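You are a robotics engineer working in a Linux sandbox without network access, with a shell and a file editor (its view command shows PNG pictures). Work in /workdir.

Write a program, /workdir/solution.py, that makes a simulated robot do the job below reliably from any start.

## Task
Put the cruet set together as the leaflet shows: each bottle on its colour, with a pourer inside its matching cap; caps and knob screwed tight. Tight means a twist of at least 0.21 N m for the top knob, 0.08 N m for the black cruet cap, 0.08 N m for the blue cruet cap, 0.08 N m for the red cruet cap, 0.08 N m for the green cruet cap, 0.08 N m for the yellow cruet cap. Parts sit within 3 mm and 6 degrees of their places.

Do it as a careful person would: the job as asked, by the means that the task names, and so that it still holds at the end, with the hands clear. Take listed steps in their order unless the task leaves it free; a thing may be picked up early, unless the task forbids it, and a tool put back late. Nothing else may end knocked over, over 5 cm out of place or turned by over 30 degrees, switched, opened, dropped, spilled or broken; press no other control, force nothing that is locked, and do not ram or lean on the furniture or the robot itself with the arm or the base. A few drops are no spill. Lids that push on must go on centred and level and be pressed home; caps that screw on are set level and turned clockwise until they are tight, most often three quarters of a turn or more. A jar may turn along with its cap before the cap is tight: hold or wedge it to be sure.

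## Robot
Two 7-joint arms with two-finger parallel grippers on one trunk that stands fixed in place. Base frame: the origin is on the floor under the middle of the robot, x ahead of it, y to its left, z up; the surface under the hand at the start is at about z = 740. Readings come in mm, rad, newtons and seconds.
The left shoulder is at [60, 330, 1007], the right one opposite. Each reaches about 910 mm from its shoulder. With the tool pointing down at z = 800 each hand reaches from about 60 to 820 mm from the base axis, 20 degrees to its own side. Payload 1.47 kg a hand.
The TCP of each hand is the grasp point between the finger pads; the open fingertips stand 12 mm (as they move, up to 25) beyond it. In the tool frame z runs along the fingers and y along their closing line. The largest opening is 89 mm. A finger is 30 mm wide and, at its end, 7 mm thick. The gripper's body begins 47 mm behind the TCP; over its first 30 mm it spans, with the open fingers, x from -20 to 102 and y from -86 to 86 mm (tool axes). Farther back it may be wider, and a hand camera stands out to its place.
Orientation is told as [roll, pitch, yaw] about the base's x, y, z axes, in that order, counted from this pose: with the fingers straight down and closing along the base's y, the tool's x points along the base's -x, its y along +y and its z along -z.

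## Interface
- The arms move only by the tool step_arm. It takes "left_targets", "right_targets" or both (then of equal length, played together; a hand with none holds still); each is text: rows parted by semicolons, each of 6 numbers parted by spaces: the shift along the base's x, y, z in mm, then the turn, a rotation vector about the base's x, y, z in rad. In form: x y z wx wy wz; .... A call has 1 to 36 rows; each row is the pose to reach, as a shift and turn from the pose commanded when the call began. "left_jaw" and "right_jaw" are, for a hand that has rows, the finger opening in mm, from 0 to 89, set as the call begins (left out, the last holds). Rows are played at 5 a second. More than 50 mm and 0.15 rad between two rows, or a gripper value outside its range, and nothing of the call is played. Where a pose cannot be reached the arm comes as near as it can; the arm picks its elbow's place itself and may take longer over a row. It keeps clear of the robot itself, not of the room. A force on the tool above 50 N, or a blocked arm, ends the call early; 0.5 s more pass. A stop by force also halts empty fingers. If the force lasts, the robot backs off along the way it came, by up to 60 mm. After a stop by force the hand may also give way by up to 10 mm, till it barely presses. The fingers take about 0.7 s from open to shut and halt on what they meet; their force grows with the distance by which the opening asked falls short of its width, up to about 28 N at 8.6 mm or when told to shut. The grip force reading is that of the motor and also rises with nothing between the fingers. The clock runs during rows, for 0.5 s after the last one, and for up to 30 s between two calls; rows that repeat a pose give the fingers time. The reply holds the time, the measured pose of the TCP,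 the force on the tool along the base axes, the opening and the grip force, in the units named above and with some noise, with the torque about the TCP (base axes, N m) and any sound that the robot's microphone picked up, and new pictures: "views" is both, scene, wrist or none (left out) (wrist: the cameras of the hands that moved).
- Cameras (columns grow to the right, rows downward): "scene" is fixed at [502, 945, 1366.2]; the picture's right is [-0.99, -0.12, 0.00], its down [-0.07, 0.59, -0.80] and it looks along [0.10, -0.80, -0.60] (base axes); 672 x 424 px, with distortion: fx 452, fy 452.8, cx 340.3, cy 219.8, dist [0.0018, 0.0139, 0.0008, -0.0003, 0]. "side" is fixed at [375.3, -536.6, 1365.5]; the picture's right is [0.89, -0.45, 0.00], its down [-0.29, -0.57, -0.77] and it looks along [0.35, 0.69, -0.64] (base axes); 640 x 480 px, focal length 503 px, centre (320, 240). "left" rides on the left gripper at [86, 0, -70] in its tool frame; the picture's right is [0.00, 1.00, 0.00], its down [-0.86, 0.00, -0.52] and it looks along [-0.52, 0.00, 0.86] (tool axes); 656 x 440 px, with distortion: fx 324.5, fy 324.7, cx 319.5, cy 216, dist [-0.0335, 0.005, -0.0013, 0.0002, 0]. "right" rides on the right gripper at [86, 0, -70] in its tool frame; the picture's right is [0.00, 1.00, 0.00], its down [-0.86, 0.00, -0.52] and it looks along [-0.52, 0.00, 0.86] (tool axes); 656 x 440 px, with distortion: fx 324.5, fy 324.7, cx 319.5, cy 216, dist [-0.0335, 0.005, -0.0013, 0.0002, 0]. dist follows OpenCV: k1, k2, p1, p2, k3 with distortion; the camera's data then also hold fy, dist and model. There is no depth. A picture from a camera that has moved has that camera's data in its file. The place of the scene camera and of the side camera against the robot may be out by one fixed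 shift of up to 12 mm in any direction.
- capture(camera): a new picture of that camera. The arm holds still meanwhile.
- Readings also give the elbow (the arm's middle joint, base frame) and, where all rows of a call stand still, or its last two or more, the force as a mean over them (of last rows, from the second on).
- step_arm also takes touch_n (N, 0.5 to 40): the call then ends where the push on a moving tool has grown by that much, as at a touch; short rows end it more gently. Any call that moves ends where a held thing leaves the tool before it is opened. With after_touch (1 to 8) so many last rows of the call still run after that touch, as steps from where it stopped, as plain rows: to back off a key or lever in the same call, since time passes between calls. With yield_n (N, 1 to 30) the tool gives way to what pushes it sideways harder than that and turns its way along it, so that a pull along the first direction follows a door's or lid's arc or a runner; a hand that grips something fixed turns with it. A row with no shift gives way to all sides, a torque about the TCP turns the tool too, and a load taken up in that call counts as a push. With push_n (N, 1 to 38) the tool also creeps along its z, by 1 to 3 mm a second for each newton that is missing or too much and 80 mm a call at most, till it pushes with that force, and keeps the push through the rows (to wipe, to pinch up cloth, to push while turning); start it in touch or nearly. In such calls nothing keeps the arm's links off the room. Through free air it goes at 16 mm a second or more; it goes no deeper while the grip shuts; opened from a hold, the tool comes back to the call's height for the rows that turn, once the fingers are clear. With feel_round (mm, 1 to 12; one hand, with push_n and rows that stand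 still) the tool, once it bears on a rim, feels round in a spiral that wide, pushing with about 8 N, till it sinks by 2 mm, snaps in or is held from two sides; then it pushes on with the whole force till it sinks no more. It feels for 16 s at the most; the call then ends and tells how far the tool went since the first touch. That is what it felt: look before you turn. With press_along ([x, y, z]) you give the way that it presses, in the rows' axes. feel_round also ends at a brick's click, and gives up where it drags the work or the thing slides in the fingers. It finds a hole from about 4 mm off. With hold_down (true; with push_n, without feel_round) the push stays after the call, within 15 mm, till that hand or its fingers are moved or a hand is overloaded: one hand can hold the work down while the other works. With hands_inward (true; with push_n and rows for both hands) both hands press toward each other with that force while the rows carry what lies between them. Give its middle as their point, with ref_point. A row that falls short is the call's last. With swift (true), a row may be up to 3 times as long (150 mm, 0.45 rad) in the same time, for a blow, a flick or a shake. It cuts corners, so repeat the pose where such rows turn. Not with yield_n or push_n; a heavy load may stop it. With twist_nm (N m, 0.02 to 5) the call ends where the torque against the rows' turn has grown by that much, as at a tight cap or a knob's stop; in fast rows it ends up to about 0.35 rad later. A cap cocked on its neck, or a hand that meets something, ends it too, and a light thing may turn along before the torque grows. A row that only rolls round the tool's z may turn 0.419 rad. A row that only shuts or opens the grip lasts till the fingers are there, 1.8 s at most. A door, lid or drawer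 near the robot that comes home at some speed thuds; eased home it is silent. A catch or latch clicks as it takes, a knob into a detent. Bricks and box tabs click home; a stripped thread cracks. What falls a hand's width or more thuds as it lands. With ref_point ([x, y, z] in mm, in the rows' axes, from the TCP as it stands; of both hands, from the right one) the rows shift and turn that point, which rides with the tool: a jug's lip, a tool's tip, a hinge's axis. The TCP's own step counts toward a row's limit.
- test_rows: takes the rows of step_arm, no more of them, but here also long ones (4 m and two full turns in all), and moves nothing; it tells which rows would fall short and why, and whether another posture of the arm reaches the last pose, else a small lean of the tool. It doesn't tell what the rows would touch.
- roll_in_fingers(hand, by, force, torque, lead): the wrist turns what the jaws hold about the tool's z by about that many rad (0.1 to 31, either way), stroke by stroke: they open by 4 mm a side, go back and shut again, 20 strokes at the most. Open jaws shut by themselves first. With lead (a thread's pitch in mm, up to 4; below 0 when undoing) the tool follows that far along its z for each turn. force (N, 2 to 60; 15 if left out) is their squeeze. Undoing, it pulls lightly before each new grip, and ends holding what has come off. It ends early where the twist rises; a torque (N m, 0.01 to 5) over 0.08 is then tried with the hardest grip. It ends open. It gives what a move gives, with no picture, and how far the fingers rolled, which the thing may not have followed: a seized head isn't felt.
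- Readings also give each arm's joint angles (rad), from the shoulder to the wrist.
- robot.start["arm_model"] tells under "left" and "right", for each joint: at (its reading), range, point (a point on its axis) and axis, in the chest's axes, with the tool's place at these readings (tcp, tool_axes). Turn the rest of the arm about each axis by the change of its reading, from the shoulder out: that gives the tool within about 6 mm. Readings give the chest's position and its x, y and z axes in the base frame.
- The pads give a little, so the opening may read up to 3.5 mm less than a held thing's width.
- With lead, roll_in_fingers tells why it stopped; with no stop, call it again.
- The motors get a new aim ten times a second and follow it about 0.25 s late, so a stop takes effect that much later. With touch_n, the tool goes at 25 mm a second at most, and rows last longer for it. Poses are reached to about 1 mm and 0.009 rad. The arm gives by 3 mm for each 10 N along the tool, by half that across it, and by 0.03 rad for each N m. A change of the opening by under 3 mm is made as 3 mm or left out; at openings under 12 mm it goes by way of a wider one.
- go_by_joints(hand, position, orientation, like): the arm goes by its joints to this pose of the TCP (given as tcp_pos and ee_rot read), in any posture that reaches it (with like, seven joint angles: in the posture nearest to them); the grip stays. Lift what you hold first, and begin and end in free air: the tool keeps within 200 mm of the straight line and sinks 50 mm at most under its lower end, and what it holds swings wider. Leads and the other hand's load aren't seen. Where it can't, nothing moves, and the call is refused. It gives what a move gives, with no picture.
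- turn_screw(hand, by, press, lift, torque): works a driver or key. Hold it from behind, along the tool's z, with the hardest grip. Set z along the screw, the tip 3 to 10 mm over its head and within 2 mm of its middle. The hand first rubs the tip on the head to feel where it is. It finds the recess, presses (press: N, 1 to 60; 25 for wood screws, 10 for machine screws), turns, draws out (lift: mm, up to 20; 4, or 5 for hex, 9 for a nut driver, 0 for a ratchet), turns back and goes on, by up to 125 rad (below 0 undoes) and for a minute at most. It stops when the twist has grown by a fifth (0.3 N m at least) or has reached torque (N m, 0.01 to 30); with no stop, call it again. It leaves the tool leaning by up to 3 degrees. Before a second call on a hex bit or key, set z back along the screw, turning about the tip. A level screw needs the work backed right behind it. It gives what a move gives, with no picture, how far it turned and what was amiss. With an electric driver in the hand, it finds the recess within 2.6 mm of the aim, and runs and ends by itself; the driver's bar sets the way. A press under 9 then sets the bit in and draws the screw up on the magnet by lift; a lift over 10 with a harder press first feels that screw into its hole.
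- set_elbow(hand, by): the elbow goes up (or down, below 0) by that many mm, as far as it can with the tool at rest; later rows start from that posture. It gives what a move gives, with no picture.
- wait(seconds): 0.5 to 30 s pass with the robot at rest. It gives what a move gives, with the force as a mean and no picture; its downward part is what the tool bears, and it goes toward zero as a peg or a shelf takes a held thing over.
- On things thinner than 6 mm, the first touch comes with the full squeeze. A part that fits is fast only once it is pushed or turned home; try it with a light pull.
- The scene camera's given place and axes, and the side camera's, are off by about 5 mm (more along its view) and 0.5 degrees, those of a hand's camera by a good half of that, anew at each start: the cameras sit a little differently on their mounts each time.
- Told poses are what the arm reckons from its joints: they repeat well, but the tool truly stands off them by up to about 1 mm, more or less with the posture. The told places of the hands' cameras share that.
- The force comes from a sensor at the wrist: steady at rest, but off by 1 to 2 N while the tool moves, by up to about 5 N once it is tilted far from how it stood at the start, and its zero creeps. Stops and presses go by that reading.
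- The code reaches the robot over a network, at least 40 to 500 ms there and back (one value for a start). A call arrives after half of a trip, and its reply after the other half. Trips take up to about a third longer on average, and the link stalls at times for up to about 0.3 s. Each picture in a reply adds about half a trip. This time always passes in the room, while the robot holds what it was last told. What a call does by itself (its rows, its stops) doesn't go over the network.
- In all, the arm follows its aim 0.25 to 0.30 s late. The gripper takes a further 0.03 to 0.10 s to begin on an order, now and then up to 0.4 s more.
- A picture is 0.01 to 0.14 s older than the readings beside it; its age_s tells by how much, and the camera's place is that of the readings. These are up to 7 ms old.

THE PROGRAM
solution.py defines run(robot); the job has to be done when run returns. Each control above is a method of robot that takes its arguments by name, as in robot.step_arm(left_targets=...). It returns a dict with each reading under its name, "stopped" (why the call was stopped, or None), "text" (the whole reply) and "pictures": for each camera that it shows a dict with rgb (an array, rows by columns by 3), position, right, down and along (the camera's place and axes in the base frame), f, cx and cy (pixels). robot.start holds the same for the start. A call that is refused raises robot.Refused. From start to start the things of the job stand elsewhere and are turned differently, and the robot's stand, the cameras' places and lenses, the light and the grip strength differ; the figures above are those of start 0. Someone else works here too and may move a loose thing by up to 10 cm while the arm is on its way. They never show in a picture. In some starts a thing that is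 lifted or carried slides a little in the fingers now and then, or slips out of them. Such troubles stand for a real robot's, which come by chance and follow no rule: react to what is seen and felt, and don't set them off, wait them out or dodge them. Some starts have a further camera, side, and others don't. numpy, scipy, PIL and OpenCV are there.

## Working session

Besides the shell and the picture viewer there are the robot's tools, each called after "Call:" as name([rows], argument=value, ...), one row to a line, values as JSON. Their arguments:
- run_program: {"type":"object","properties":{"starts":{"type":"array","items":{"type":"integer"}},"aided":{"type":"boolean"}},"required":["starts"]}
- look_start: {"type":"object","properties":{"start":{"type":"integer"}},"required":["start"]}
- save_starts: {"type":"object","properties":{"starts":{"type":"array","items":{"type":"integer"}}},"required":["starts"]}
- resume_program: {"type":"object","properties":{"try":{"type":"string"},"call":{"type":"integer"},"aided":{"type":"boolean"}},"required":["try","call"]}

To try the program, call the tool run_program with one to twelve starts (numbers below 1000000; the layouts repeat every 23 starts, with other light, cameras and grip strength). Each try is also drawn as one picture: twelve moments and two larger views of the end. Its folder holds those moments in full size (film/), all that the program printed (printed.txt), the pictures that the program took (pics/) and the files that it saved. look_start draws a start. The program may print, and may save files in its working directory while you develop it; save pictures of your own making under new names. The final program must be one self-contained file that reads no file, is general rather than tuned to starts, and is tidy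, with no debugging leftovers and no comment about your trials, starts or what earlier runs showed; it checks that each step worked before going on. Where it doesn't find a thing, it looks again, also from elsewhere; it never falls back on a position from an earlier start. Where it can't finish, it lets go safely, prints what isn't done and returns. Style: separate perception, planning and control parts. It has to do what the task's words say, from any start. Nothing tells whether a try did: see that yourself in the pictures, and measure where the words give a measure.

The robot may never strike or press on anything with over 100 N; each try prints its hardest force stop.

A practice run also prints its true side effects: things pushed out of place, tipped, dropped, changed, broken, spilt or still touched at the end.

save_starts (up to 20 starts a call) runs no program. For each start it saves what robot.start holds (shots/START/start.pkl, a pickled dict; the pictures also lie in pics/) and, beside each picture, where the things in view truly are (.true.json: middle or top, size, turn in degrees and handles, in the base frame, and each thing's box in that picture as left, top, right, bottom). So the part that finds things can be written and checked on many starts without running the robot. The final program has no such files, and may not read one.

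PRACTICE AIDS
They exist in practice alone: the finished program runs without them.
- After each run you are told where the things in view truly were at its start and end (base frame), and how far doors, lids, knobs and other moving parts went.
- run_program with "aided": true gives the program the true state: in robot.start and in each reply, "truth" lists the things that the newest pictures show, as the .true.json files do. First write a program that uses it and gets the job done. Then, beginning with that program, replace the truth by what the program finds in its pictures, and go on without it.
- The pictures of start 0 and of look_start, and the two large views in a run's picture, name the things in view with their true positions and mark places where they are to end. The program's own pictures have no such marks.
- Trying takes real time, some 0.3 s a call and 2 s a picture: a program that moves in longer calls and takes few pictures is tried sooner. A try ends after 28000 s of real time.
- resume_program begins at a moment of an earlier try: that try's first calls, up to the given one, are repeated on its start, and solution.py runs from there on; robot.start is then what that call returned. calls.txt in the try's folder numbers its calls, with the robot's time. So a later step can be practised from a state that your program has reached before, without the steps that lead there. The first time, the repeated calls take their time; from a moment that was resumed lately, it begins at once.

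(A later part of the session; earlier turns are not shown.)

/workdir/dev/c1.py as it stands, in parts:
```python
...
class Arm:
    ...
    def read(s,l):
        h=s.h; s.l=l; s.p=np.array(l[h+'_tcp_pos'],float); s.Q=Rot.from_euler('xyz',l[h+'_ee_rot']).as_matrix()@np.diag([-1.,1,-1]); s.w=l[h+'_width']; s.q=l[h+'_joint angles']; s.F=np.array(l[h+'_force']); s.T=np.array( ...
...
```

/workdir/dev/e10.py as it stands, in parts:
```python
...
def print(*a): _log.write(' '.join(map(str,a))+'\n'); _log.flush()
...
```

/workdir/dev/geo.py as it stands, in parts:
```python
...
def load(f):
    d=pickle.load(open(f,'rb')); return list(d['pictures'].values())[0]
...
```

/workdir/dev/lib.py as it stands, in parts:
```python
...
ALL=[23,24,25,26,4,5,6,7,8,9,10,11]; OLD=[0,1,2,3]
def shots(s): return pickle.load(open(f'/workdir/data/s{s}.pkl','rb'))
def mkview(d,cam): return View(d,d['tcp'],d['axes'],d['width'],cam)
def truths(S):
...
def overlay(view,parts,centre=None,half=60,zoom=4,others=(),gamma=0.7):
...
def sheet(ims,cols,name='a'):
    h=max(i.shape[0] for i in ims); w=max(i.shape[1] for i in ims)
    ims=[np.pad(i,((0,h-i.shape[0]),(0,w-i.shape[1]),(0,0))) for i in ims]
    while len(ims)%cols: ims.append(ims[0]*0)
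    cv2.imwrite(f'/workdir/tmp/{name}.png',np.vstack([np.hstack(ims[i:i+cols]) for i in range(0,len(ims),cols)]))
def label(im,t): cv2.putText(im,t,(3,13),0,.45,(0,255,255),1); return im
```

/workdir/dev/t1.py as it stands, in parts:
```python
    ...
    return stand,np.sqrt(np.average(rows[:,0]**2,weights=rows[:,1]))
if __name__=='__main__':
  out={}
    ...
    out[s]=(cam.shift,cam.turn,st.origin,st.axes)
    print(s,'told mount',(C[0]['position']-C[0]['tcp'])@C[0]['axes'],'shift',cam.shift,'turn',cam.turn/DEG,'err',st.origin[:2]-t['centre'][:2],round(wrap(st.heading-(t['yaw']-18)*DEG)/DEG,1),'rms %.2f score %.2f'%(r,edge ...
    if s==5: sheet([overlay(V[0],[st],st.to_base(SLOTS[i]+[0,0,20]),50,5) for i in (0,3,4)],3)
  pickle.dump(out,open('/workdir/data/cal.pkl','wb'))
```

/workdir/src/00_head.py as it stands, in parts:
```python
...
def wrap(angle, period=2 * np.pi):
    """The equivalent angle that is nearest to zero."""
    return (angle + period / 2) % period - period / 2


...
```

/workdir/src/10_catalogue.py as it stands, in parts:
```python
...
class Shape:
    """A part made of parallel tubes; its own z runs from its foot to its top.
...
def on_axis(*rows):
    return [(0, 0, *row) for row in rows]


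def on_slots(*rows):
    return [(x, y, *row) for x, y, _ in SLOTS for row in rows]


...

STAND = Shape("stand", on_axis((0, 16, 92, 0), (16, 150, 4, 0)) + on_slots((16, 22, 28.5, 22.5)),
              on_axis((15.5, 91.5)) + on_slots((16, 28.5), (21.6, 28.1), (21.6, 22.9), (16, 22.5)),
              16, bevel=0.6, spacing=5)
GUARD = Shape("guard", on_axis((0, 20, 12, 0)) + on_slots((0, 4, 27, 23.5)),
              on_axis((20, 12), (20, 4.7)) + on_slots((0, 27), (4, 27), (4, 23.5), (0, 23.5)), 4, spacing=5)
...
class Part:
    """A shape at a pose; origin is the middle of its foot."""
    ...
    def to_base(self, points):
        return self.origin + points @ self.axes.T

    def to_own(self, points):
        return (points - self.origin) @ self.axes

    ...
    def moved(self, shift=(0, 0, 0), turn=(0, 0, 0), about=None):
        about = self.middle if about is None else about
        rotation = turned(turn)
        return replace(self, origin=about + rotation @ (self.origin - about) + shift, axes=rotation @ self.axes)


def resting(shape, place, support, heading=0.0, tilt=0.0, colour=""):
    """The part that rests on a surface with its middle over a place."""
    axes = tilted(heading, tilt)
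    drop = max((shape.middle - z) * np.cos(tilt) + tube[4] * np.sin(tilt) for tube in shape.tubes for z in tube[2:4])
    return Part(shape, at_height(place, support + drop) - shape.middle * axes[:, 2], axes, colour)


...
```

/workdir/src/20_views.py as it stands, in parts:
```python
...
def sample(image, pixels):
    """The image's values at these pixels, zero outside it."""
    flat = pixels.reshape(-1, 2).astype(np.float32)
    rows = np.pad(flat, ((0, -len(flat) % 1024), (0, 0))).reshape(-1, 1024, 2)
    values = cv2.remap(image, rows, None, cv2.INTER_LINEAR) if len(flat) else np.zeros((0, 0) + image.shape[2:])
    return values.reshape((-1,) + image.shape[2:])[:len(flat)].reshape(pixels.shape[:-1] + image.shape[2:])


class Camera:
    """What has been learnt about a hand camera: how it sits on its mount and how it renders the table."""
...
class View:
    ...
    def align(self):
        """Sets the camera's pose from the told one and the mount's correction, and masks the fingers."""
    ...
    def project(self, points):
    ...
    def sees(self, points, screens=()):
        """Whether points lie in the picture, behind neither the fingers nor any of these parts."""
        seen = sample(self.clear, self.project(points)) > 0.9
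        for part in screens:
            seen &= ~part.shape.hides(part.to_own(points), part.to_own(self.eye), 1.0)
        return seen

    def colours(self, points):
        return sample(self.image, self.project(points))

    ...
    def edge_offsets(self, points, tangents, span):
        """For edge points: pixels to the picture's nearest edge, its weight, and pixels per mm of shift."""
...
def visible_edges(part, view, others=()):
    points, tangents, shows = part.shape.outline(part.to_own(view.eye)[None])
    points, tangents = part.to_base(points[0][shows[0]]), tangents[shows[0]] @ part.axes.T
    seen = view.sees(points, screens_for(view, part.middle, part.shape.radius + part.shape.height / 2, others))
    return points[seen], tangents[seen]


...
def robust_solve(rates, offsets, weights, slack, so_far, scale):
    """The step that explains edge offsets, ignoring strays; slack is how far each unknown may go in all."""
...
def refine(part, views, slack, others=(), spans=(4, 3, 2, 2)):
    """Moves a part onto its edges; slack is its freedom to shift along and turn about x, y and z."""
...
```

View /workdir/tmp/a.png

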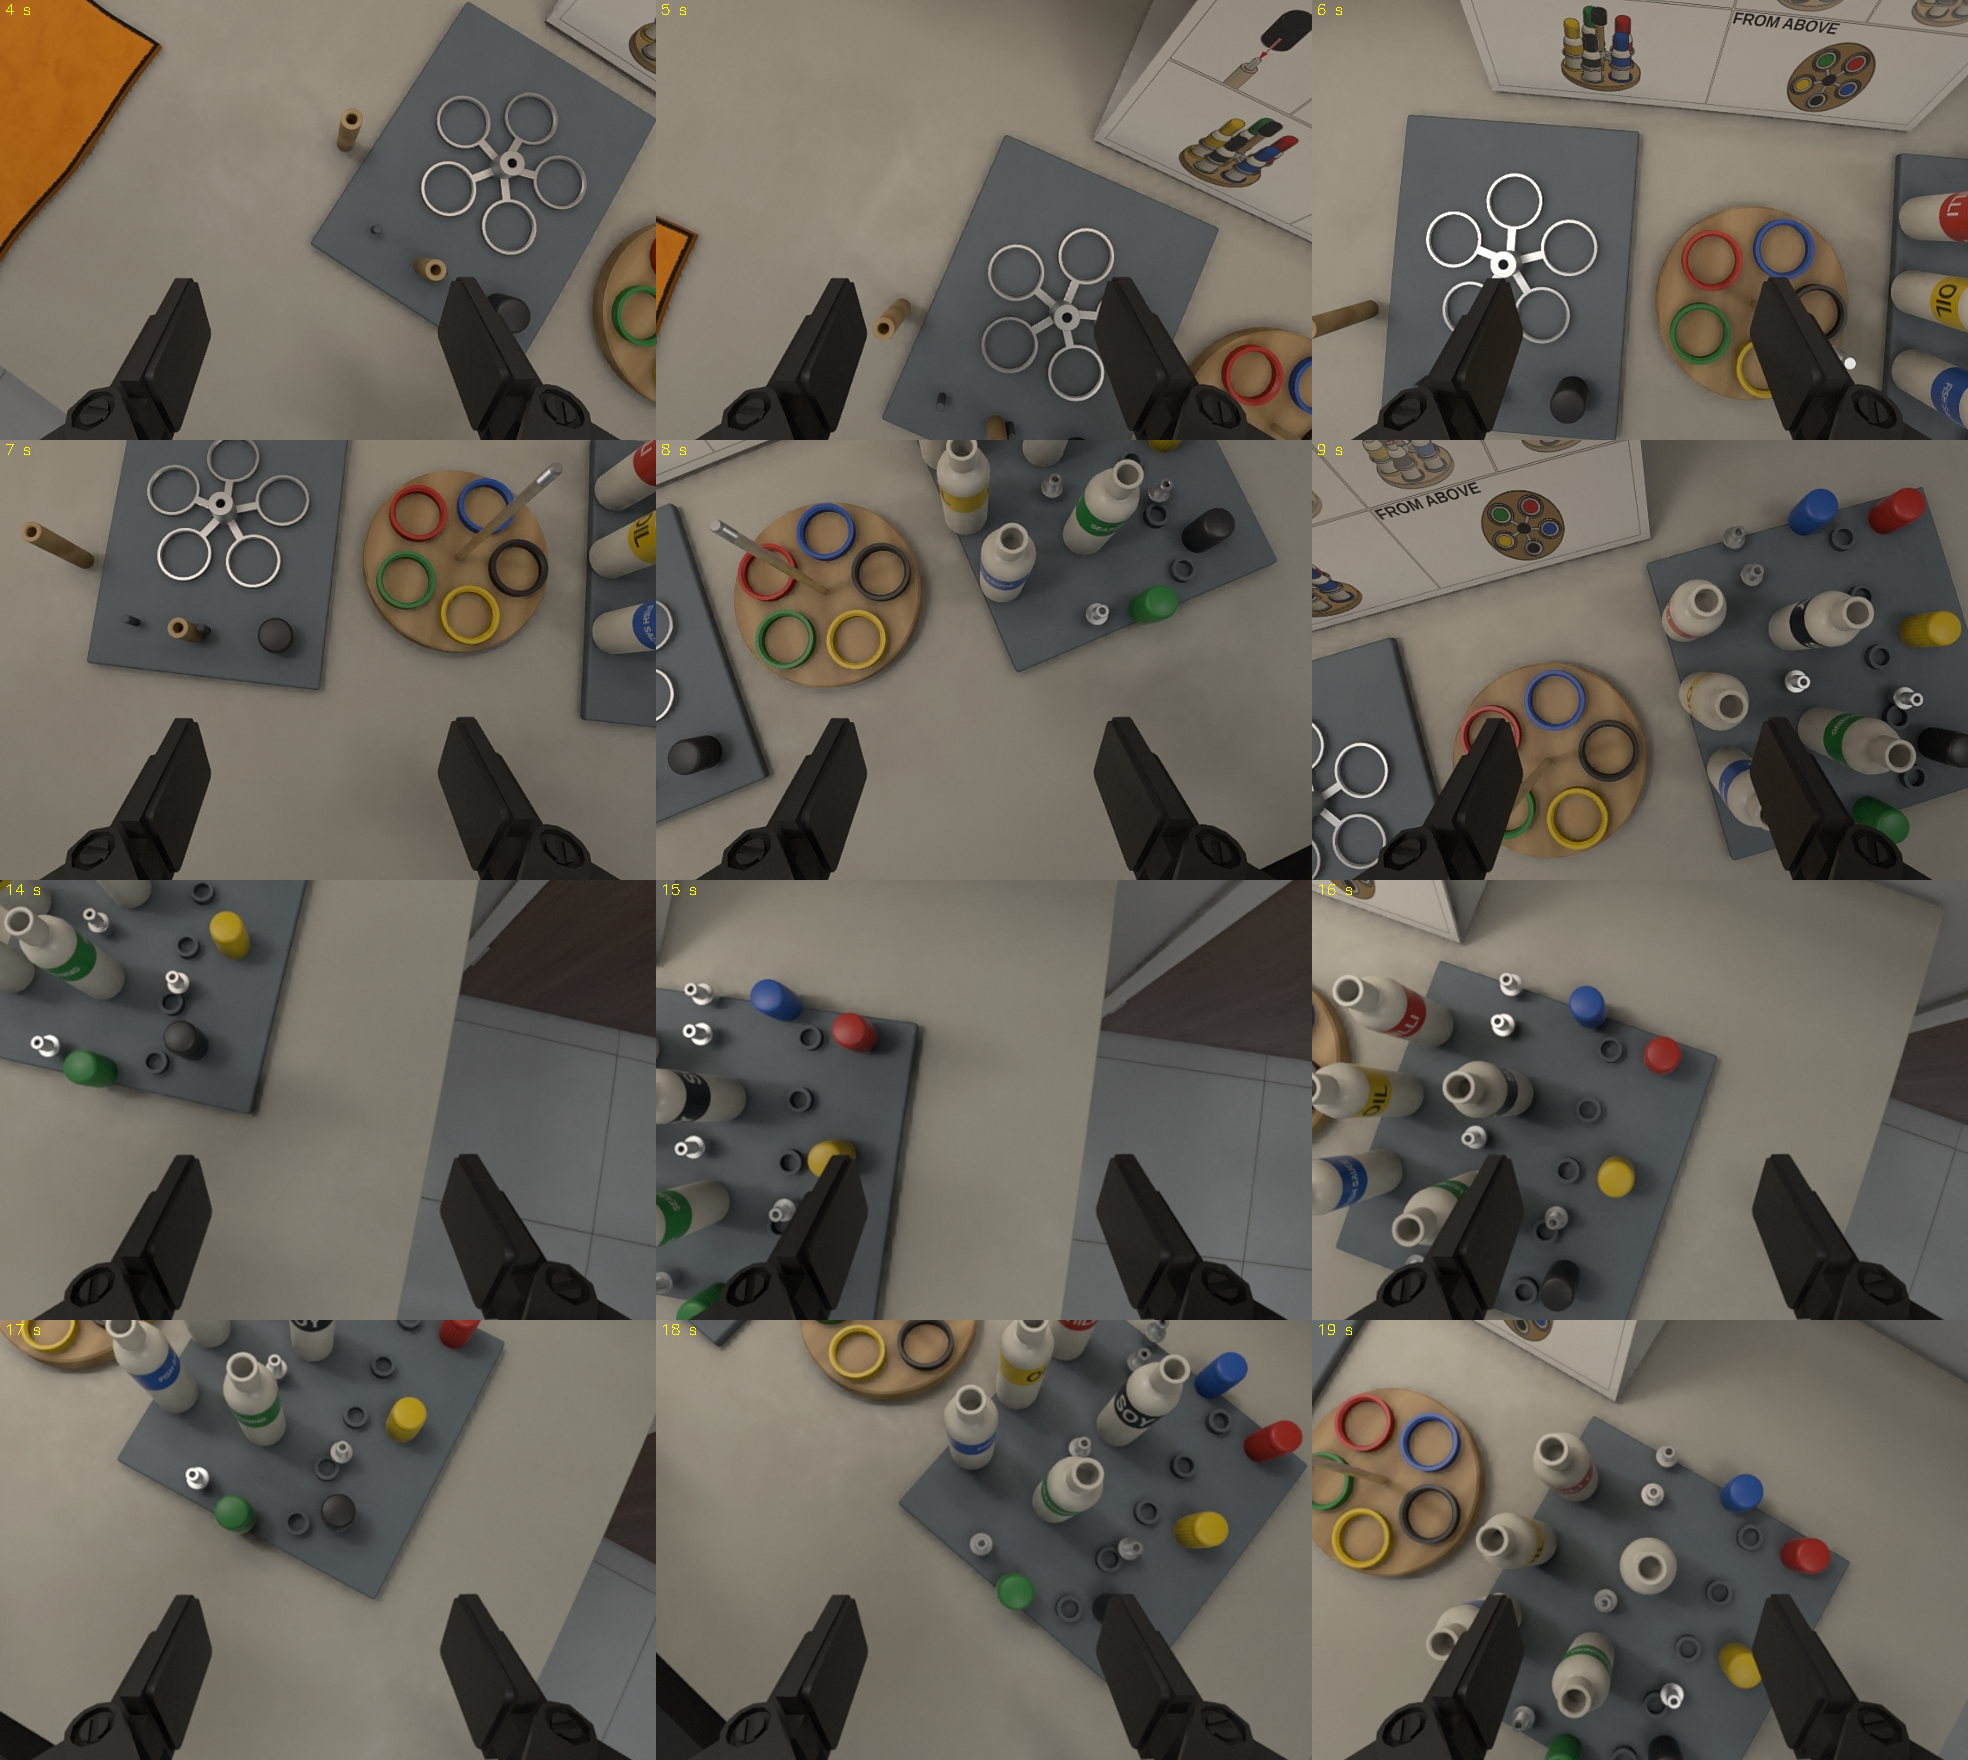

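View /workdir/tmp/b.png

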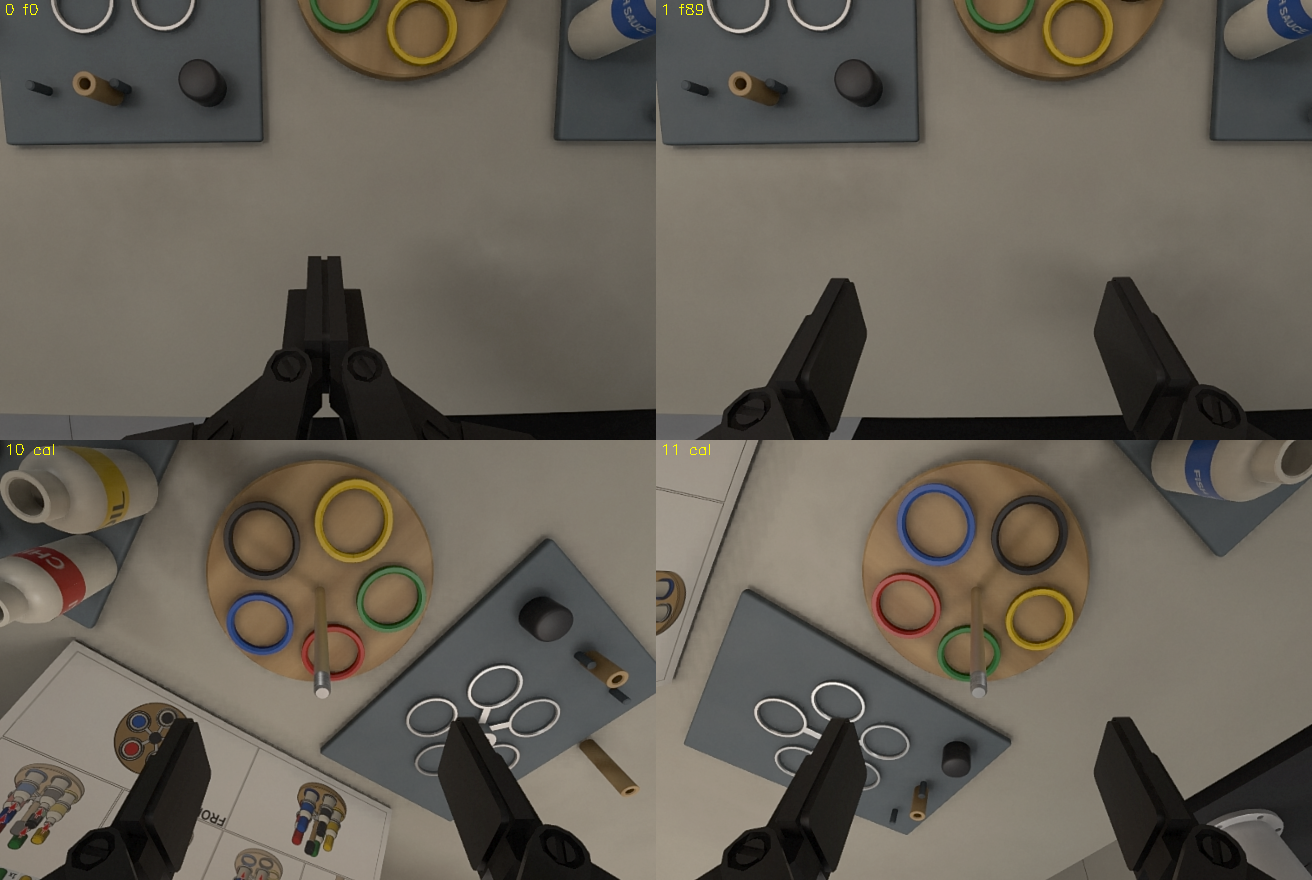

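```bash
cd /workdir && cat > dev/t2.py <<'E'
exec(open('/workdir/dev/t1.py').read().split("if __name__")[0])
# joint tuning of the stand's rims
def mk(p):
    return Shape("stand", on_axis((0, p[0]+.4, p[1]+.4, 0), (16, 150, 4, 0)) + on_slots((16, max(p[4],p[6])+.4, max(p[3],p[5])+.2, min(p[7],p[9])-.2)),
              on_axis((p[0],p[1])) + on_slots((p[2],p[3]), (p[4],p[5]), (p[6],p[7]), (p[8],p[9])),16, bevel=0.7, spacing=5)
p=np.array([15.5,90,16,28,21.6,27.8,21.6,22.9,16,22.5])
D={}
for s in ALL:
    S=shots(s); cam=Camera(); C=[d for d in S if d['name']=='cal']; V=[mkview(d,cam) for d in C]
    t=[t for t in C[-1]['truth'] if 'stand' in t['name']][0]
    for d in S[4:10]:
        tt=[t for t in d['truth'] if 'stand' in t['name']]
        if tt and tt[0]['centre']==t['centre']: V.append(mkview(d,cam))
    D[s]=[cam,V,t,resting(mk(p),t['centre'],TABLE,(t['yaw']-18)*DEG),np.zeros(12)]
slack=np.array([2,2,1e-6,1e-6,1e-6,.02,3,3,3,.006,.006,.006])
p0=p.copy()
for it,span in enumerate((12,9,6,4,3,3,2,2,2,2,2,2)):
    sh=mk(p); n=len(p); A=np.zeros((n+12*len(D),)*2); b=np.zeros(len(A)); rr=[]
    for k,(s,(cam,V,t,st,so)) in enumerate(D.items()):
        st.shape=sh; rows=[]
        for v in V:
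            P,T=visible_edges(st,v); o,w,g=v.edge_offsets(P,T,span); piv=v.tcp+v.tool_axes@v.PIVOT
            own=st.to_own(P); J=np.zeros((len(P),n))
            for j,(x,y,z,r) in enumerate(sh.rims):
                rad=(own-[x,y,0])*[1,1,0]; m=(abs(own[:,2]-z)<1e-6)&(abs(norm(rad,axis=1)-r)<1e-6); i=0 if j==0 else 1+(j-1)%4
                J[m,2*i]=g[m,2]; J[m,2*i+1]=((rad[m]/r@st.axes.T)*g[m]).sum(1)
            rows.append(np.column_stack([o,w,J,g,np.cross(P-st.middle,g),-g@v.tool_axes,-np.cross(P-piv,g)@v.tool_axes]))
        rows=np.vstack(rows); w=.5*rows[:,1]/(1+(rows[:,0]/(.7*span))**2)**2; X=rows[:,2:]
        idx=np.r_[np.arange(n),n+12*k+np.arange(12)]
        A[np.ix_(idx,idx)]+=(X.T*w)@X; b[idx]+=X.T@(w*rows[:,0])
        i2=idx[n:]; A[i2,i2]+=slack**-2.; b[i2]-=so/slack**2; rr.append(np.sqrt(np.average(rows[:,0]**2,weights=rows[:,1])))
    sl=np.full(n,1e-3 if span>4 else 1.); A[np.arange(n),np.arange(n)]+=sl**-2; b[:n]-=(p-p0)/sl**2
    x=np.linalg.solve(A,b); p=p+x[:n]
    for k,(s,d) in enumerate(D.items()):
        st=x[n+12*k:n+12*k+12]; d[4]+=st; d[3]=d[3].moved(st[:3],st[3:6]); d[0].shift+=st[6:9]; d[0].turn+=st[9:]
        for v in d[1]: v.align()
    print(it,p,np.mean(rr).round(3))
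for s,(cam,V,t,st,so) in D.items():
    v=V[0]; print(s,'eye err',(v.eye-v.picture['position'])@v.axes,'turn',cam.turn/DEG,'err',st.origin[:2]-t['centre'][:2],round(wrap(st.heading-(t['yaw']-18)*DEG)/DEG,1))
cam,V,t,st,so=D[5]
sheet([overlay(V[0],[st],st.to_base(SLOTS[i]+[0,0,20]),50,6) for i in (0,3,4)]+[overlay(V[0],[],st.to_base(SLOTS[i]+[0,0,20]),50,6) for i in (0,3,4)],3)
pickle.dump({s:(d[0].shift,d[0].turn,d[3].origin,d[3].axes) for s,d in D.items()},open('/workdir/data/cal.pkl','wb'))
E
time python dev/t2.py
```

```text
0 [15.5 90.  16.  28.  21.6 27.8 21.6 22.9 16.  22.5] 2.82
1 [15.5 90.  16.  28.  21.6 27.8 21.6 22.9 16.  22.5] 2.056
2 [15.5 90.  16.  28.  21.6 27.8 21.6 22.9 16.  22.5] 1.433
3 [15.45 90.54 16.78 27.85 22.31 27.91 21.23 22.61 16.51 22.44] 1.086
4 [15.45 90.83 16.82 27.85 22.73 27.87 21.05 22.38 16.62 22.38] 0.838
5 [15.09 91.17 16.83 27.86 22.89 27.84 21.02 22.27 16.64 22.36] 0.757
6 [14.5  91.64 16.73 27.9  22.94 27.81 21.18 22.26 16.55 22.34] 0.628
7 [14.3  91.87 16.75 27.93 22.98 27.81 21.25 22.26 16.56 22.34] 0.562
8 [14.29 91.92 16.78 27.94 22.99 27.81 21.27 22.27 16.57 22.33] 0.551
9 [14.29 91.93 16.78 27.95 23.   27.81 21.27 22.27 16.58 22.33] 0.549
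10 [14.3  91.94 16.79 27.95 23.   27.81 21.28 22.27 16.59 22.33] 0.549
11 [14.3  91.94 16.79 27.95 23.   27.81 21.28 22.27 16.59 22.33] 0.549
23 eye err [ 0.48 -0.68  3.37] turn [ 0.23 -0.32  0.08] err [0.09 0.15] 0.5
24 eye err [-1.15 -0.02  3.85] turn [0.01 0.39 0.43] err [-0.82 -0.02] -0.2
25 eye err [-3.77 -1.63 -2.37] turn [-0.58  0.23  0.21] err [ 0.06 -0.94] 0.4
26 eye err [ 0.18  0.98 -6.79] turn [-0.01  0.39 -0.12] err [-0.71 -0.61] 0.0
4 eye err [-1.14 -0.89  3.18] turn [-0.27  0.08  0.01] err [-0.75  0.49] -0.1
5 eye err [-2.57 -2.98 -5.73] turn [-0.12 -0.34  0.15] err [1.17 0.16] 0.2
6 eye err [-1.86 -1.81  1.01] turn [ 0.01 -0.31  0.03] err [1.12 0.48] -0.3
7 eye err [ 0.69  0.42 -5.32] turn [0.05 0.27 0.04] err [0.1  1.15] -0.3
8 eye err [0.68 3.06 0.33] turn [-0.06  0.3  -0.02] err [-1.58  0.59] 0.1
9 eye err [-1.19 -0.3  -2.94] turn [ 0.12  0.1  -0.13] err [0.22 0.27] 0.0
10 eye err [-1.07  0.44 -1.69] turn [-0.47 -0.06 -0.05] err [-0.27  0.07] -0.5
11 eye err [-1.25  0.92  1.33] turn [ 0.17 -0.19 -0.09] err [ 0.15 -0.07] -0.5
real	0m6.070s
user	0m9.743s
sys	0m0.640s
```

View /workdir/tmp/a.png

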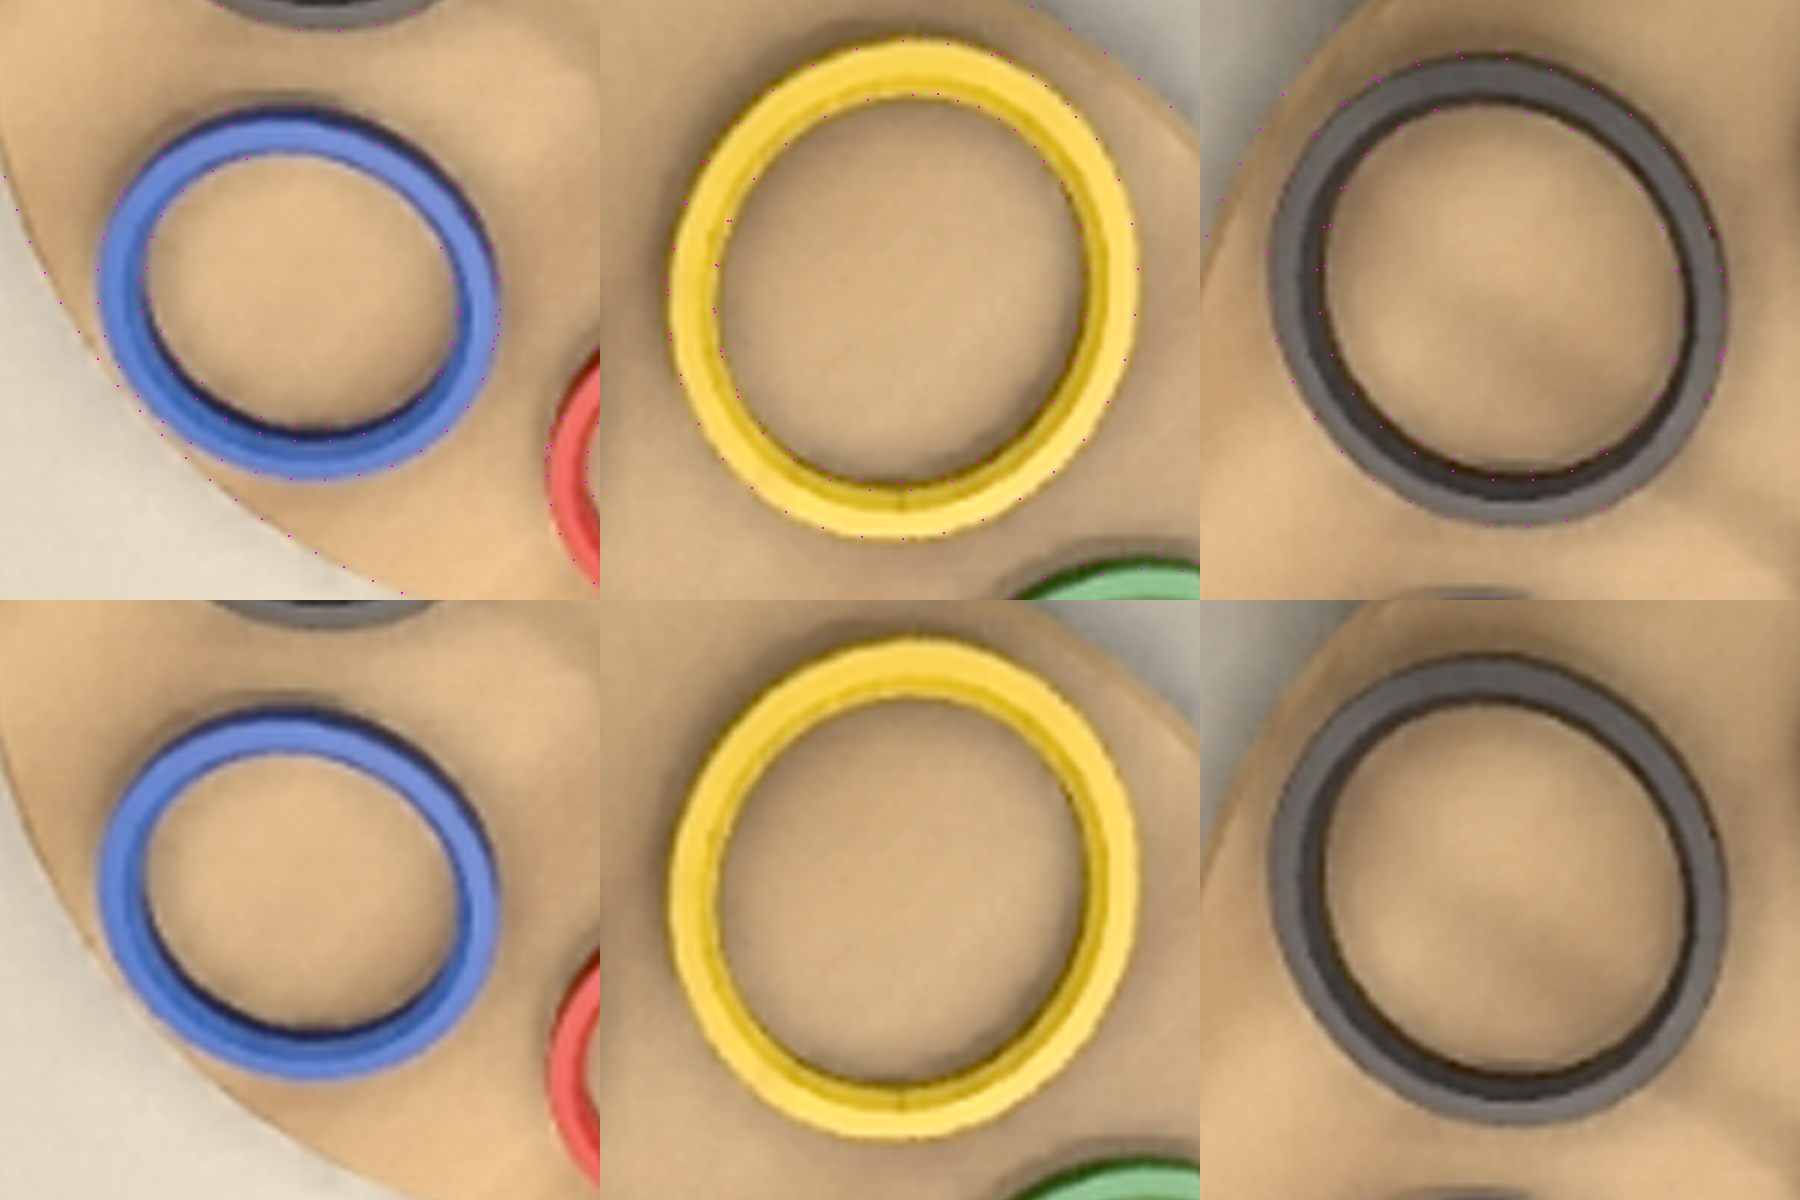

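```bash
cd /workdir && python - <<'E'
import re
p='src/10_catalogue.py'; s=open(p).read()
a=s.index('STAND = Shape'); b=s.index('GUARD = Shape')
s=s[:a]+'''STAND = Shape("stand", on_axis((0, 14.7, 92.3, 0), (14.7, 16, 91, 0), (16, 150, 4, 0)) + on_slots((16, 23.2, 28.1, 22.1)),
              on_axis((14.3, 91.9)) + on_slots((16.8, 28), (23, 27.8), (21.3, 22.3), (16.6, 22.3)),
              16, bevel=0.7, spacing=5)
'''+s[b:]
open(p,'w').write(s)
E
cat > dev/t3.py <<'E'
exec(open('/workdir/dev/lib.py').read())
CAL=pickle.load(open('/workdir/data/cal.pkl','rb'))
# mean orthographic pictures of finger planes
ims=[]
def plane(v,f,ua,va,k=12):
    U,V=np.meshgrid(np.arange(*ua,1/k),np.arange(*va,1/k)); P=f(U,V)
    return v.colours(v.tcp+P@v.tool_axes.T).mean(-1)
acc={}
for s in ALL:
    S=shots(s); cam=Camera(); cam.shift,cam.turn=CAL[s][:2]
    v0,v1=mkview(S[0],cam),mkview(S[1],cam); print(s,S[0]['width'],S[1]['width'],S[2]['width'],S[3]['width'])
    for key,im in dict(a=plane(v0,lambda U,V:np.dstack([U*0+15,U,-V]),(-20,20),(-30,30)),b=plane(v1,lambda U,V:np.dstack([U*0+15,U,-V]),(30,70),(-20,40)),
       c=plane(v1,lambda U,V:np.dstack([U*0+15,-U,-V]),(30,70),(-20,40)),d=plane(v1,lambda U,V:np.dstack([U,U*0+44.45,-V]),(-20,20),(-20,40))).items(): acc.setdefault(key,[]).append(im)
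for k,a in acc.items():
    im=(255*np.clip(np.mean(a,0),0,1)**.5).astype(np.uint8); im=np.dstack([im]*3); im[::60,::3]=(0,255,255); im[::3,::60]=(0,255,255); ims.append(im)
sheet(ims,4)
E
python dev/t3.py
```

```text
23 0.0 88.9 0.0 88.9
24 0.0 88.9 0.0 88.4
25 0.0 88.4 0.0 88.8
26 0.0 88.8 0.0 88.8
4 0.0 88.7 0.0 88.7
5 0.0 88.8 0.0 88.5
6 0.0 88.7 0.0 88.7
7 0.0 88.9 0.0 88.5
8 0.0 88.8 0.0 88.8
9 0.0 88.9 0.0 88.9
10 0.0 88.9 0.0 88.9
11 0.0 88.4 0.0 88.4
```

View /workdir/tmp/a.png

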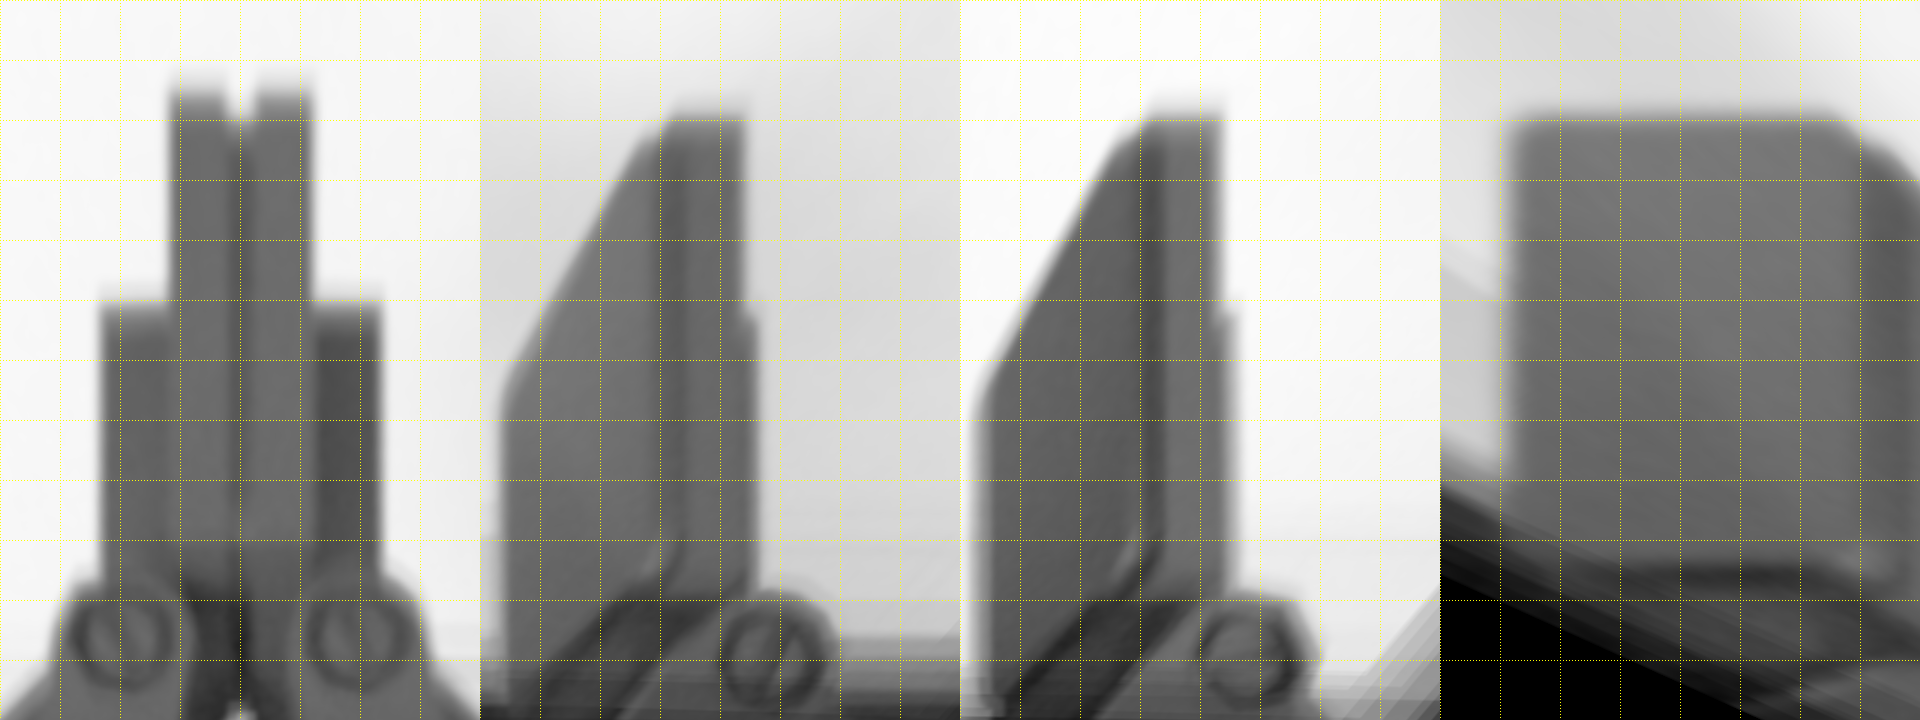

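```bash
cd /workdir && cat > src/25_mount.py <<'E'
# --------------------------------------------------------------------------------------------
# Perception: how a camera sits on its mount
# --------------------------------------------------------------------------------------------

# Edges of one finger as the camera sees them: from, to and a direction out of the finger (tool axes, y from the pad).
SHUT_FINGER = [((15, 6.1, 7), (15, 6.1, 21), (0, 1, 0)), ((15, 2, 22.8), (15, 5, 22.8), (0, 0, 1)),
               ((15, 11.8, -15), (15, 11.8, 3), (0, 1, 0)), ((15, 7.5, 4.4), (15, 10.5, 4.4), (0, 0, 1))]
OPEN_FINGER = [((15, 7.4, -4), (15, 7.4, 9), (0, 1, 0)), ((15, 2.5, 10.7), (15, 6.5, 10.7), (0, 0, 1)),
               ((-12, 0, 10.7), (10, 0, 10.7), (0, 0, 1)), ((-14.5, 0, -12), (-14.5, 0, 8), (-1, 0, 0))]


def finger_edges(view):
    """Points on the fingers' outline, its tangents and outward directions."""
    edges = np.array(SHUT_FINGER if view.opening < 40 else OPEN_FINGER, float)
    edges[:, :2, 1] += view.opening / 2
    edges = np.vstack([edges, edges * [1, -1, 1]]) @ view.tool_axes.T
    start, end, outward = np.repeat(edges, 8, 0).transpose(1, 0, 2)
    share = np.tile(np.linspace(0, 1, 8), len(edges))[:, None]
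    return view.tcp + start + share * (end - start), (end - start) / norm(end - start, axis=1)[:, None], outward


def find_fingers(camera, views):
    """Shifts the camera to where the dark fingers stand out best against what lies behind them."""
    shifts = np.array(list(product(np.arange(-13.0, 14), repeat=3)))
    contrast = 0
    for view in views:
        points, _, outward = (a[1::3] for a in finger_edges(view))
        tone = np.log(view.image.mean(2) + 0.2)
        inner, outer = (sample(tone, view.project(points + side * outward - (shifts @ view.tool_axes.T)[:, None]))
                        for side in (-1.2, 1.2))
        contrast += (outer - inner).sum(1)
    camera.shift = camera.shift + shifts[contrast.argmax()]


def calibrate(camera, finger_views, stand=None, stand_views=()):
    """Corrects the camera's mount from the fingers and, if given, from the stand seen from several sides."""
    slack = np.array([4, 4, 4, 0.006, 0.006, 0.006, 3, 3, 0, 0, 0, 0.05])
    views = [*finger_views, *stand_views]
    for span in (4, 3, 3, 2, 2):
        rows = []
        for view in views:
            view.align()
            of_stand = view in stand_views
            points, tangents = visible_edges(stand, view) if of_stand else finger_edges(view)[:2]
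            offsets, weights, rate = view.edge_offsets(points, tangents, span)
            lever = points - view.tcp - view.tool_axes @ view.PIVOT
            own = np.hstack([rate, np.cross(points - stand.middle, rate)]) if of_stand else np.zeros((len(rate), 6))
            rows.append(np.column_stack([offsets, weights * (0.2 if of_stand else 1), -rate @ view.tool_axes,
                                         -np.cross(lever, rate) @ view.tool_axes, own]))
        rows = np.vstack(rows)
        so_far = np.concatenate([camera.shift, camera.turn, np.zeros(6)])
        step = robust_solve(rows[:, 2:], rows[:, 0], rows[:, 1], slack, so_far, 0.7 * span)
        camera.shift, camera.turn = camera.shift + step[:3], camera.turn + step[3:6]
        stand = stand and stand.moved(step[6:9], step[9:])
    for view in views:
        view.align()
    return stand


E
cat > dev/t4.py <<'E'
exec(open('/workdir/dev/lib.py').read())
CAL=pickle.load(open('/workdir/data/cal.pkl','rb'))
res=[]
for s in ALL:
    S=shots(s); cam=Camera(); cam.shift,cam.turn=CAL[s][:2]; r=[]
    for d in S[:2]:
        v=mkview(d,cam); p,t,o=finger_edges(v); off,w,g=v.edge_offsets(p,t,4); r+=list(np.median((off/(g*o).sum(1)).reshape(2,4,8),2).mean(0))
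    res.append(r)
print(np.mean(res,0),np.std(res,0))
for s in ALL:
    S=shots(s); cam=Camera(); F=[mkview(d,cam) for d in S[:2]]; t=time.time()
    find_fingers(cam,F); calibrate(cam,F); a=(cam.shift-CAL[s][0],(cam.turn-CAL[s][1])/DEG)
    V=[mkview(d,cam) for d in S[10:14]]; st=Part(STAND,*CAL[s][2:])
    e1=np.array([refine(st,[v],[3,3,0,0,0,.05]).origin[:2] for v in V])
    st2=calibrate(cam,F,st,V)
    e2=np.array([refine(st,[v],[3,3,0,0,0,.05]).origin[:2] for v in V])
    c2=Camera(); F=[mkview(d,c2) for d in S[2:4]]; find_fingers(c2,F); calibrate(c2,F)
    print(s,*a,'|',cam.shift-CAL[s][0],(cam.turn-CAL[s][1])/DEG,'spread %.2f %.2f'%(norm(e1.std(0)),norm(e2.std(0))),'R',c2.shift,np.sqrt(np.mean(F[1].edge_offsets(*finger_edges(F[1])[:2],3)[0]**2)).round(2))
E
python dev/t4.py
```

```text
[-0.01 -0.16  0.02  0.27  0.13  0.   -0.07  0.12] [0.07 0.94 0.14 0.51 0.46 0.88 0.54 0.56]
23 [ 0.06 -0.24 -0.29] [-0.12  0.41 -0.13] | [-0.07 -0.24 -0.15] [-0.08  0.05 -0.12] spread 1.18 0.07 R [-2.79  0.2  -3.31] 0.27
24 [ 0.94 -0.02  0.53] [ 0.27 -0.29  0.2 ] | [0.94 0.02 0.52] [ 0.03 -0.37  0.08] spread 0.81 0.07 R [-3.15 -0.55 -3.2 ] 0.26
25 [-0.11  0.28  0.43] [ 0.33 -0.08  0.2 ] | [0.02 0.29 0.27] [ 0.14 -0.04  0.12] spread 0.63 0.15 R [-0.66 -0.49 -1.02] 0.21
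26 [ 0.57 -0.49  0.25] [-0.   -0.16  0.07] | [ 0.53 -0.49  0.28] [-0.2  -0.19  0.02] spread 0.63 0.10 R [-4.05  1.13  6.52] 0.35
4 [ 0.16 -0.51  0.51] [ 0.04 -0.   -0.07] | [ 0.24 -0.46  0.37] [-0.15 -0.12 -0.15] spread 0.69 0.12 R [-2.1  -0.21 -3.35] 0.16
5 [-0.82 -0.19 -0.51] [0.12 0.49 0.1 ] | [-0.9  -0.2  -0.37] [-0.07  0.36  0.02] spread 0.75 0.21 R [ 1.63 -1.73 -2.92] 0.26
6 [-0.87 -0.13 -0.89] [ 0.12  0.58 -0.03] | [-1.01 -0.12 -0.68] [-0.03  0.4  -0.07] spread 0.78 0.17 R [-5.2  -1.88  6.57] 0.37
7 [-0.14  0.06  0.22] [-0.17 -0.13 -0.12] | [-0.09  0.06  0.14] [ 0.01 -0.   -0.06] spread 0.70 0.05 R [-3.49  1.75  1.28] 0.44
8 [ 0.97 -0.05  1.38] [-0.17 -0.06 -0.14] | [ 1.06 -0.1   1.06] [-0.02 -0.45 -0.11] spread 1.20 0.14 R [-1.14  0.88  2.76] 0.25
9 [ 0.01  0.09 -0.11] [0.05 0.16 0.14] | [-0.04  0.09 -0.05] [0.03 0.02 0.14] spread 0.47 0.13 R [ 0.07  2.79 -1.09] 0.28
10 [-0.28  0.    0.4 ] [ 0.07  0.31 -0.02] | [-0.24  0.01  0.28] [ 0.01  0.05 -0.05] spread 0.85 0.08 R [-1.41 -0.37 -2.51] 0.17
11 [-0.16  0.24 -0.37] [0.31 0.42 0.37] | [-0.32  0.25 -0.24] [0.08 0.14 0.29] spread 1.18 0.10 R [-1.18 -0.24  2.68] 0.4
```

```bash
cd /workdir && cat >> dev/lib.py <<'E'

def shape_of(t):
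    n=t['name']
    for k,sh in (('stand',STAND),('guard',GUARD),('short',SHORT_SLEEVE),('long',LONG_SLEEVE),('knob',KNOB),('cap',CAP),('bottle',BOTTLE),('pourer',POURER)):
        if k in n: return sh
def setup(s):
    S=shots(s); cams={}
    for h,i in (('left',0),('right',2)):
        cam=cams[h]=Camera(); cam.tint=table_tint([d for d in S if d['hand']==h and d['name'] in('f0',)])
        F=[mkview(d,cam) for d in S[i:i+2]]; find_fingers(cam,F); calibrate(cam,F)
    return S,cams,[mkview(d,cams[d['hand']]) for d in S if d['name']=='s']
E
cat >> src/25_mount.py <<'E'
def table_tint(pictures):
    """The colour cast of the bare table, which is the commonest light colour round the fingertips."""
    pixels = np.vstack([cv2.blur(p["rgb"].astype(np.float32), (5, 5))[170:290:4, 130:520:4].reshape(-1, 3) for p in pictures])
    light = pixels[pixels.sum(1) >= np.median(pixels.sum(1))]
    return np.median(light / light[:, 1:2], 0)


E
cat > dev/t5.py <<'E'
exec(open('/workdir/dev/lib.py').read())
S=shots(5)
for t in truths(S): print(t)
for s in ALL:
    S,cams,V=setup(s); T=truths(S)
    print(s,cams['left'].tint,cams['right'].tint,len([t for t in T if shape_of(t)]),[(t['name'].split()[-1],t['tilt']) for t in T if t['tilt']>3 and shape_of(t)])
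E
python dev/t5.py | cut -c1-260
```

```text
{'name': 'cruet stand', 'centre': [608.0, 261.0, 815.0], 'size': [184.0, 184.0, 150.0], 'yaw': -5.0, 'tilt': 0, 'foot_top_z': [740.0, 890.0]}
{'name': 'short sleeve', 'centre': [505.0, 508.0, 768.0], 'size': [18.0, 17.0, 36.0], 'yaw': -41.0, 'tilt': 0, 'foot_top_z': [750.0, 786.0]}
{'name': 'long sleeve', 'centre': [569.0, 635.0, 773.0], 'size': [18.0, 17.0, 66.0], 'yaw': -96.0, 'tilt': 0, 'foot_top_z': [740.0, 806.0]}
{'name': 'ring guard', 'centre': [634.0, 493.0, 760.0], 'size': [163.0, 158.0, 20.0], 'yaw': 90.0, 'tilt': 0, 'foot_top_z': [750.0, 770.0]}
{'name': 'black banded cruet', 'centre': [665.0, 5.0, 798.0], 'size': [42.0, 42.0, 97.0], 'yaw': -90.0, 'tilt': 0, 'foot_top_z': [750.0, 847.0]}
{'name': 'pourer', 'centre': [617.0, 19.0, 763.0], 'size': [21.0, 21.0, 26.0], 'yaw': -128.0, 'tilt': 0, 'foot_top_z': [750.0, 776.0]}
{'name': 'blue banded cruet', 'centre': [553.0, 99.0, 798.0], 'size': [42.0, 42.0, 97.0], 'yaw': -156.0, 'tilt': 0, 'foot_top_z': [750.0, 847.0]}
{'name': 'pourer', 'centre': [487.0, 31.0, 763.0], 'size': [21.0, 21.0, 26.0], 'yaw': 155.0, 'tilt': 0, 'foot_top_z': [750.0, 776.0]}
{'name': 'red banded cruet', 'centre': [701.0, 101.0, 798.0], 'size': [42.0, 42.0, 97.0], 'yaw': -54.0, 'tilt': 0, 'foot_top_z': [750.0, 847.0]}
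{'name': 'pourer', 'centre': [723.0, 30.0, 763.0], 'size': [21.0, 21.0, 26.0], 'yaw': -27.0, 'tilt': 0, 'foot_top_z': [750.0, 776.0]}
{'name': 'green banded cruet', 'centre': [565.0, 5.0, 798.0], 'size': [42.0, 42.0, 97.0], 'yaw': -90.0, 'tilt': 0, 'foot_top_z': [750.0, 847.0]}
{'name': 'pourer', 'centre': [573.0, -76.0, 763.0], 'size': [21.0, 21.0, 26.0], 'yaw': -26.0, 'tilt': 0, 'foot_top_z': [750.0, 776.0]}
{'name': 'yellow banded cruet', 'centre': [629.0, 105.0, 798.0], 'size': [42.0, 42.0, 97.0], 'yaw': 174.0, 'tilt': 0, 'foot_top_z': [750.0, 847.0]}
{'name': 'pourer', 'centre': [761.0, 36.0, 763.0], 'size': [21.0, 21.0, 26.0], 'yaw': -2.0, 'tilt': 0, 'foot_top_z': [750.0, 776.0]}
{'name': 'top knob', 'centre': [510.0, 425.0, 763.0], 'size': [32.0, 32.0, 26.0], 'yaw': 90.0, 'tilt': 0, 'foot_top_z': [750.0, 776.0]}
{'name': 'black cruet cap', 'centre': [519.0, -100.0, 766.0], 'size': [31.0, 31.0, 33.0], 'yaw': -172.0, 'tilt': 0, 'foot_top_z': [750.0, 783.0]}
23 [1.06 1.   0.85] [1.04 1.   0.86] 11 [('pourer', 73), ('cap', 90)]
24 [1.07 1.   0.87] [1.04 1.   0.95] 11 [('pourer', 108)]
25 [0.97 1.   0.96] [0.94 1.   1.07] 11 [('pourer', 108), ('pourer', 73), ('cap', 90)]
26 [1.05 1.   0.85] [1.03 1.   0.88] 11 [('sleeve', 90)]
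4 [1.08 1.   0.87] [1.07 1.   0.89] 11 [('sleeve', 90), ('cap', 89)]
5 [1.07 1.   0.87] [1.04 1.   0.88] 11 []
6 [0.97 1.   0.92] [0.99 1.   0.92] 11 []
7 [1.02 1.   0.88] [1.01 1.   0.89] 11 []
8 [1.08 1.   0.82] [1.06 1.   0.85] 11 [('sleeve', 90)]
9 [1.07 1.   0.84] [0.99 1.   0.88] 11 []
10 [1.01 1.   0.87] [0.93 1.   1.02] 11 [('pourer', 75)]
11 [1.06 1.   0.89] [1.01 1.   0.9 ] 11 []
```

```bash
cd /workdir && sed -i "s/('bottle',BOTTLE)/('banded',BOTTLE)/" dev/lib.py && cat > dev/t6.py <<'E'
exec(open('/workdir/dev/lib.py').read())
import warnings; warnings.simplefilter('ignore')
X,Y=np.meshgrid(np.arange(960,300,-2.),np.arange(820,-460,-2.),indexing='ij'); ims=[]
for s in ALL:
    S,cams,V=setup(s); P=np.dstack([X,Y,X*0+750]); L=[]
    for v in V:
        c=v.colours(P); c[~v.sees(P)]=np.nan; L.append(c)
    m=np.nan_to_num(np.nanmedian(L,0)); ims.append(label((255*np.clip(m*.75,0,1)**.8)[...,::-1].astype(np.uint8).copy(),str(s)))
sheet(ims,3)
E
time python dev/t6.py
```

```text
real	0m9.566s
user	0m9.486s
sys	0m0.609s
```

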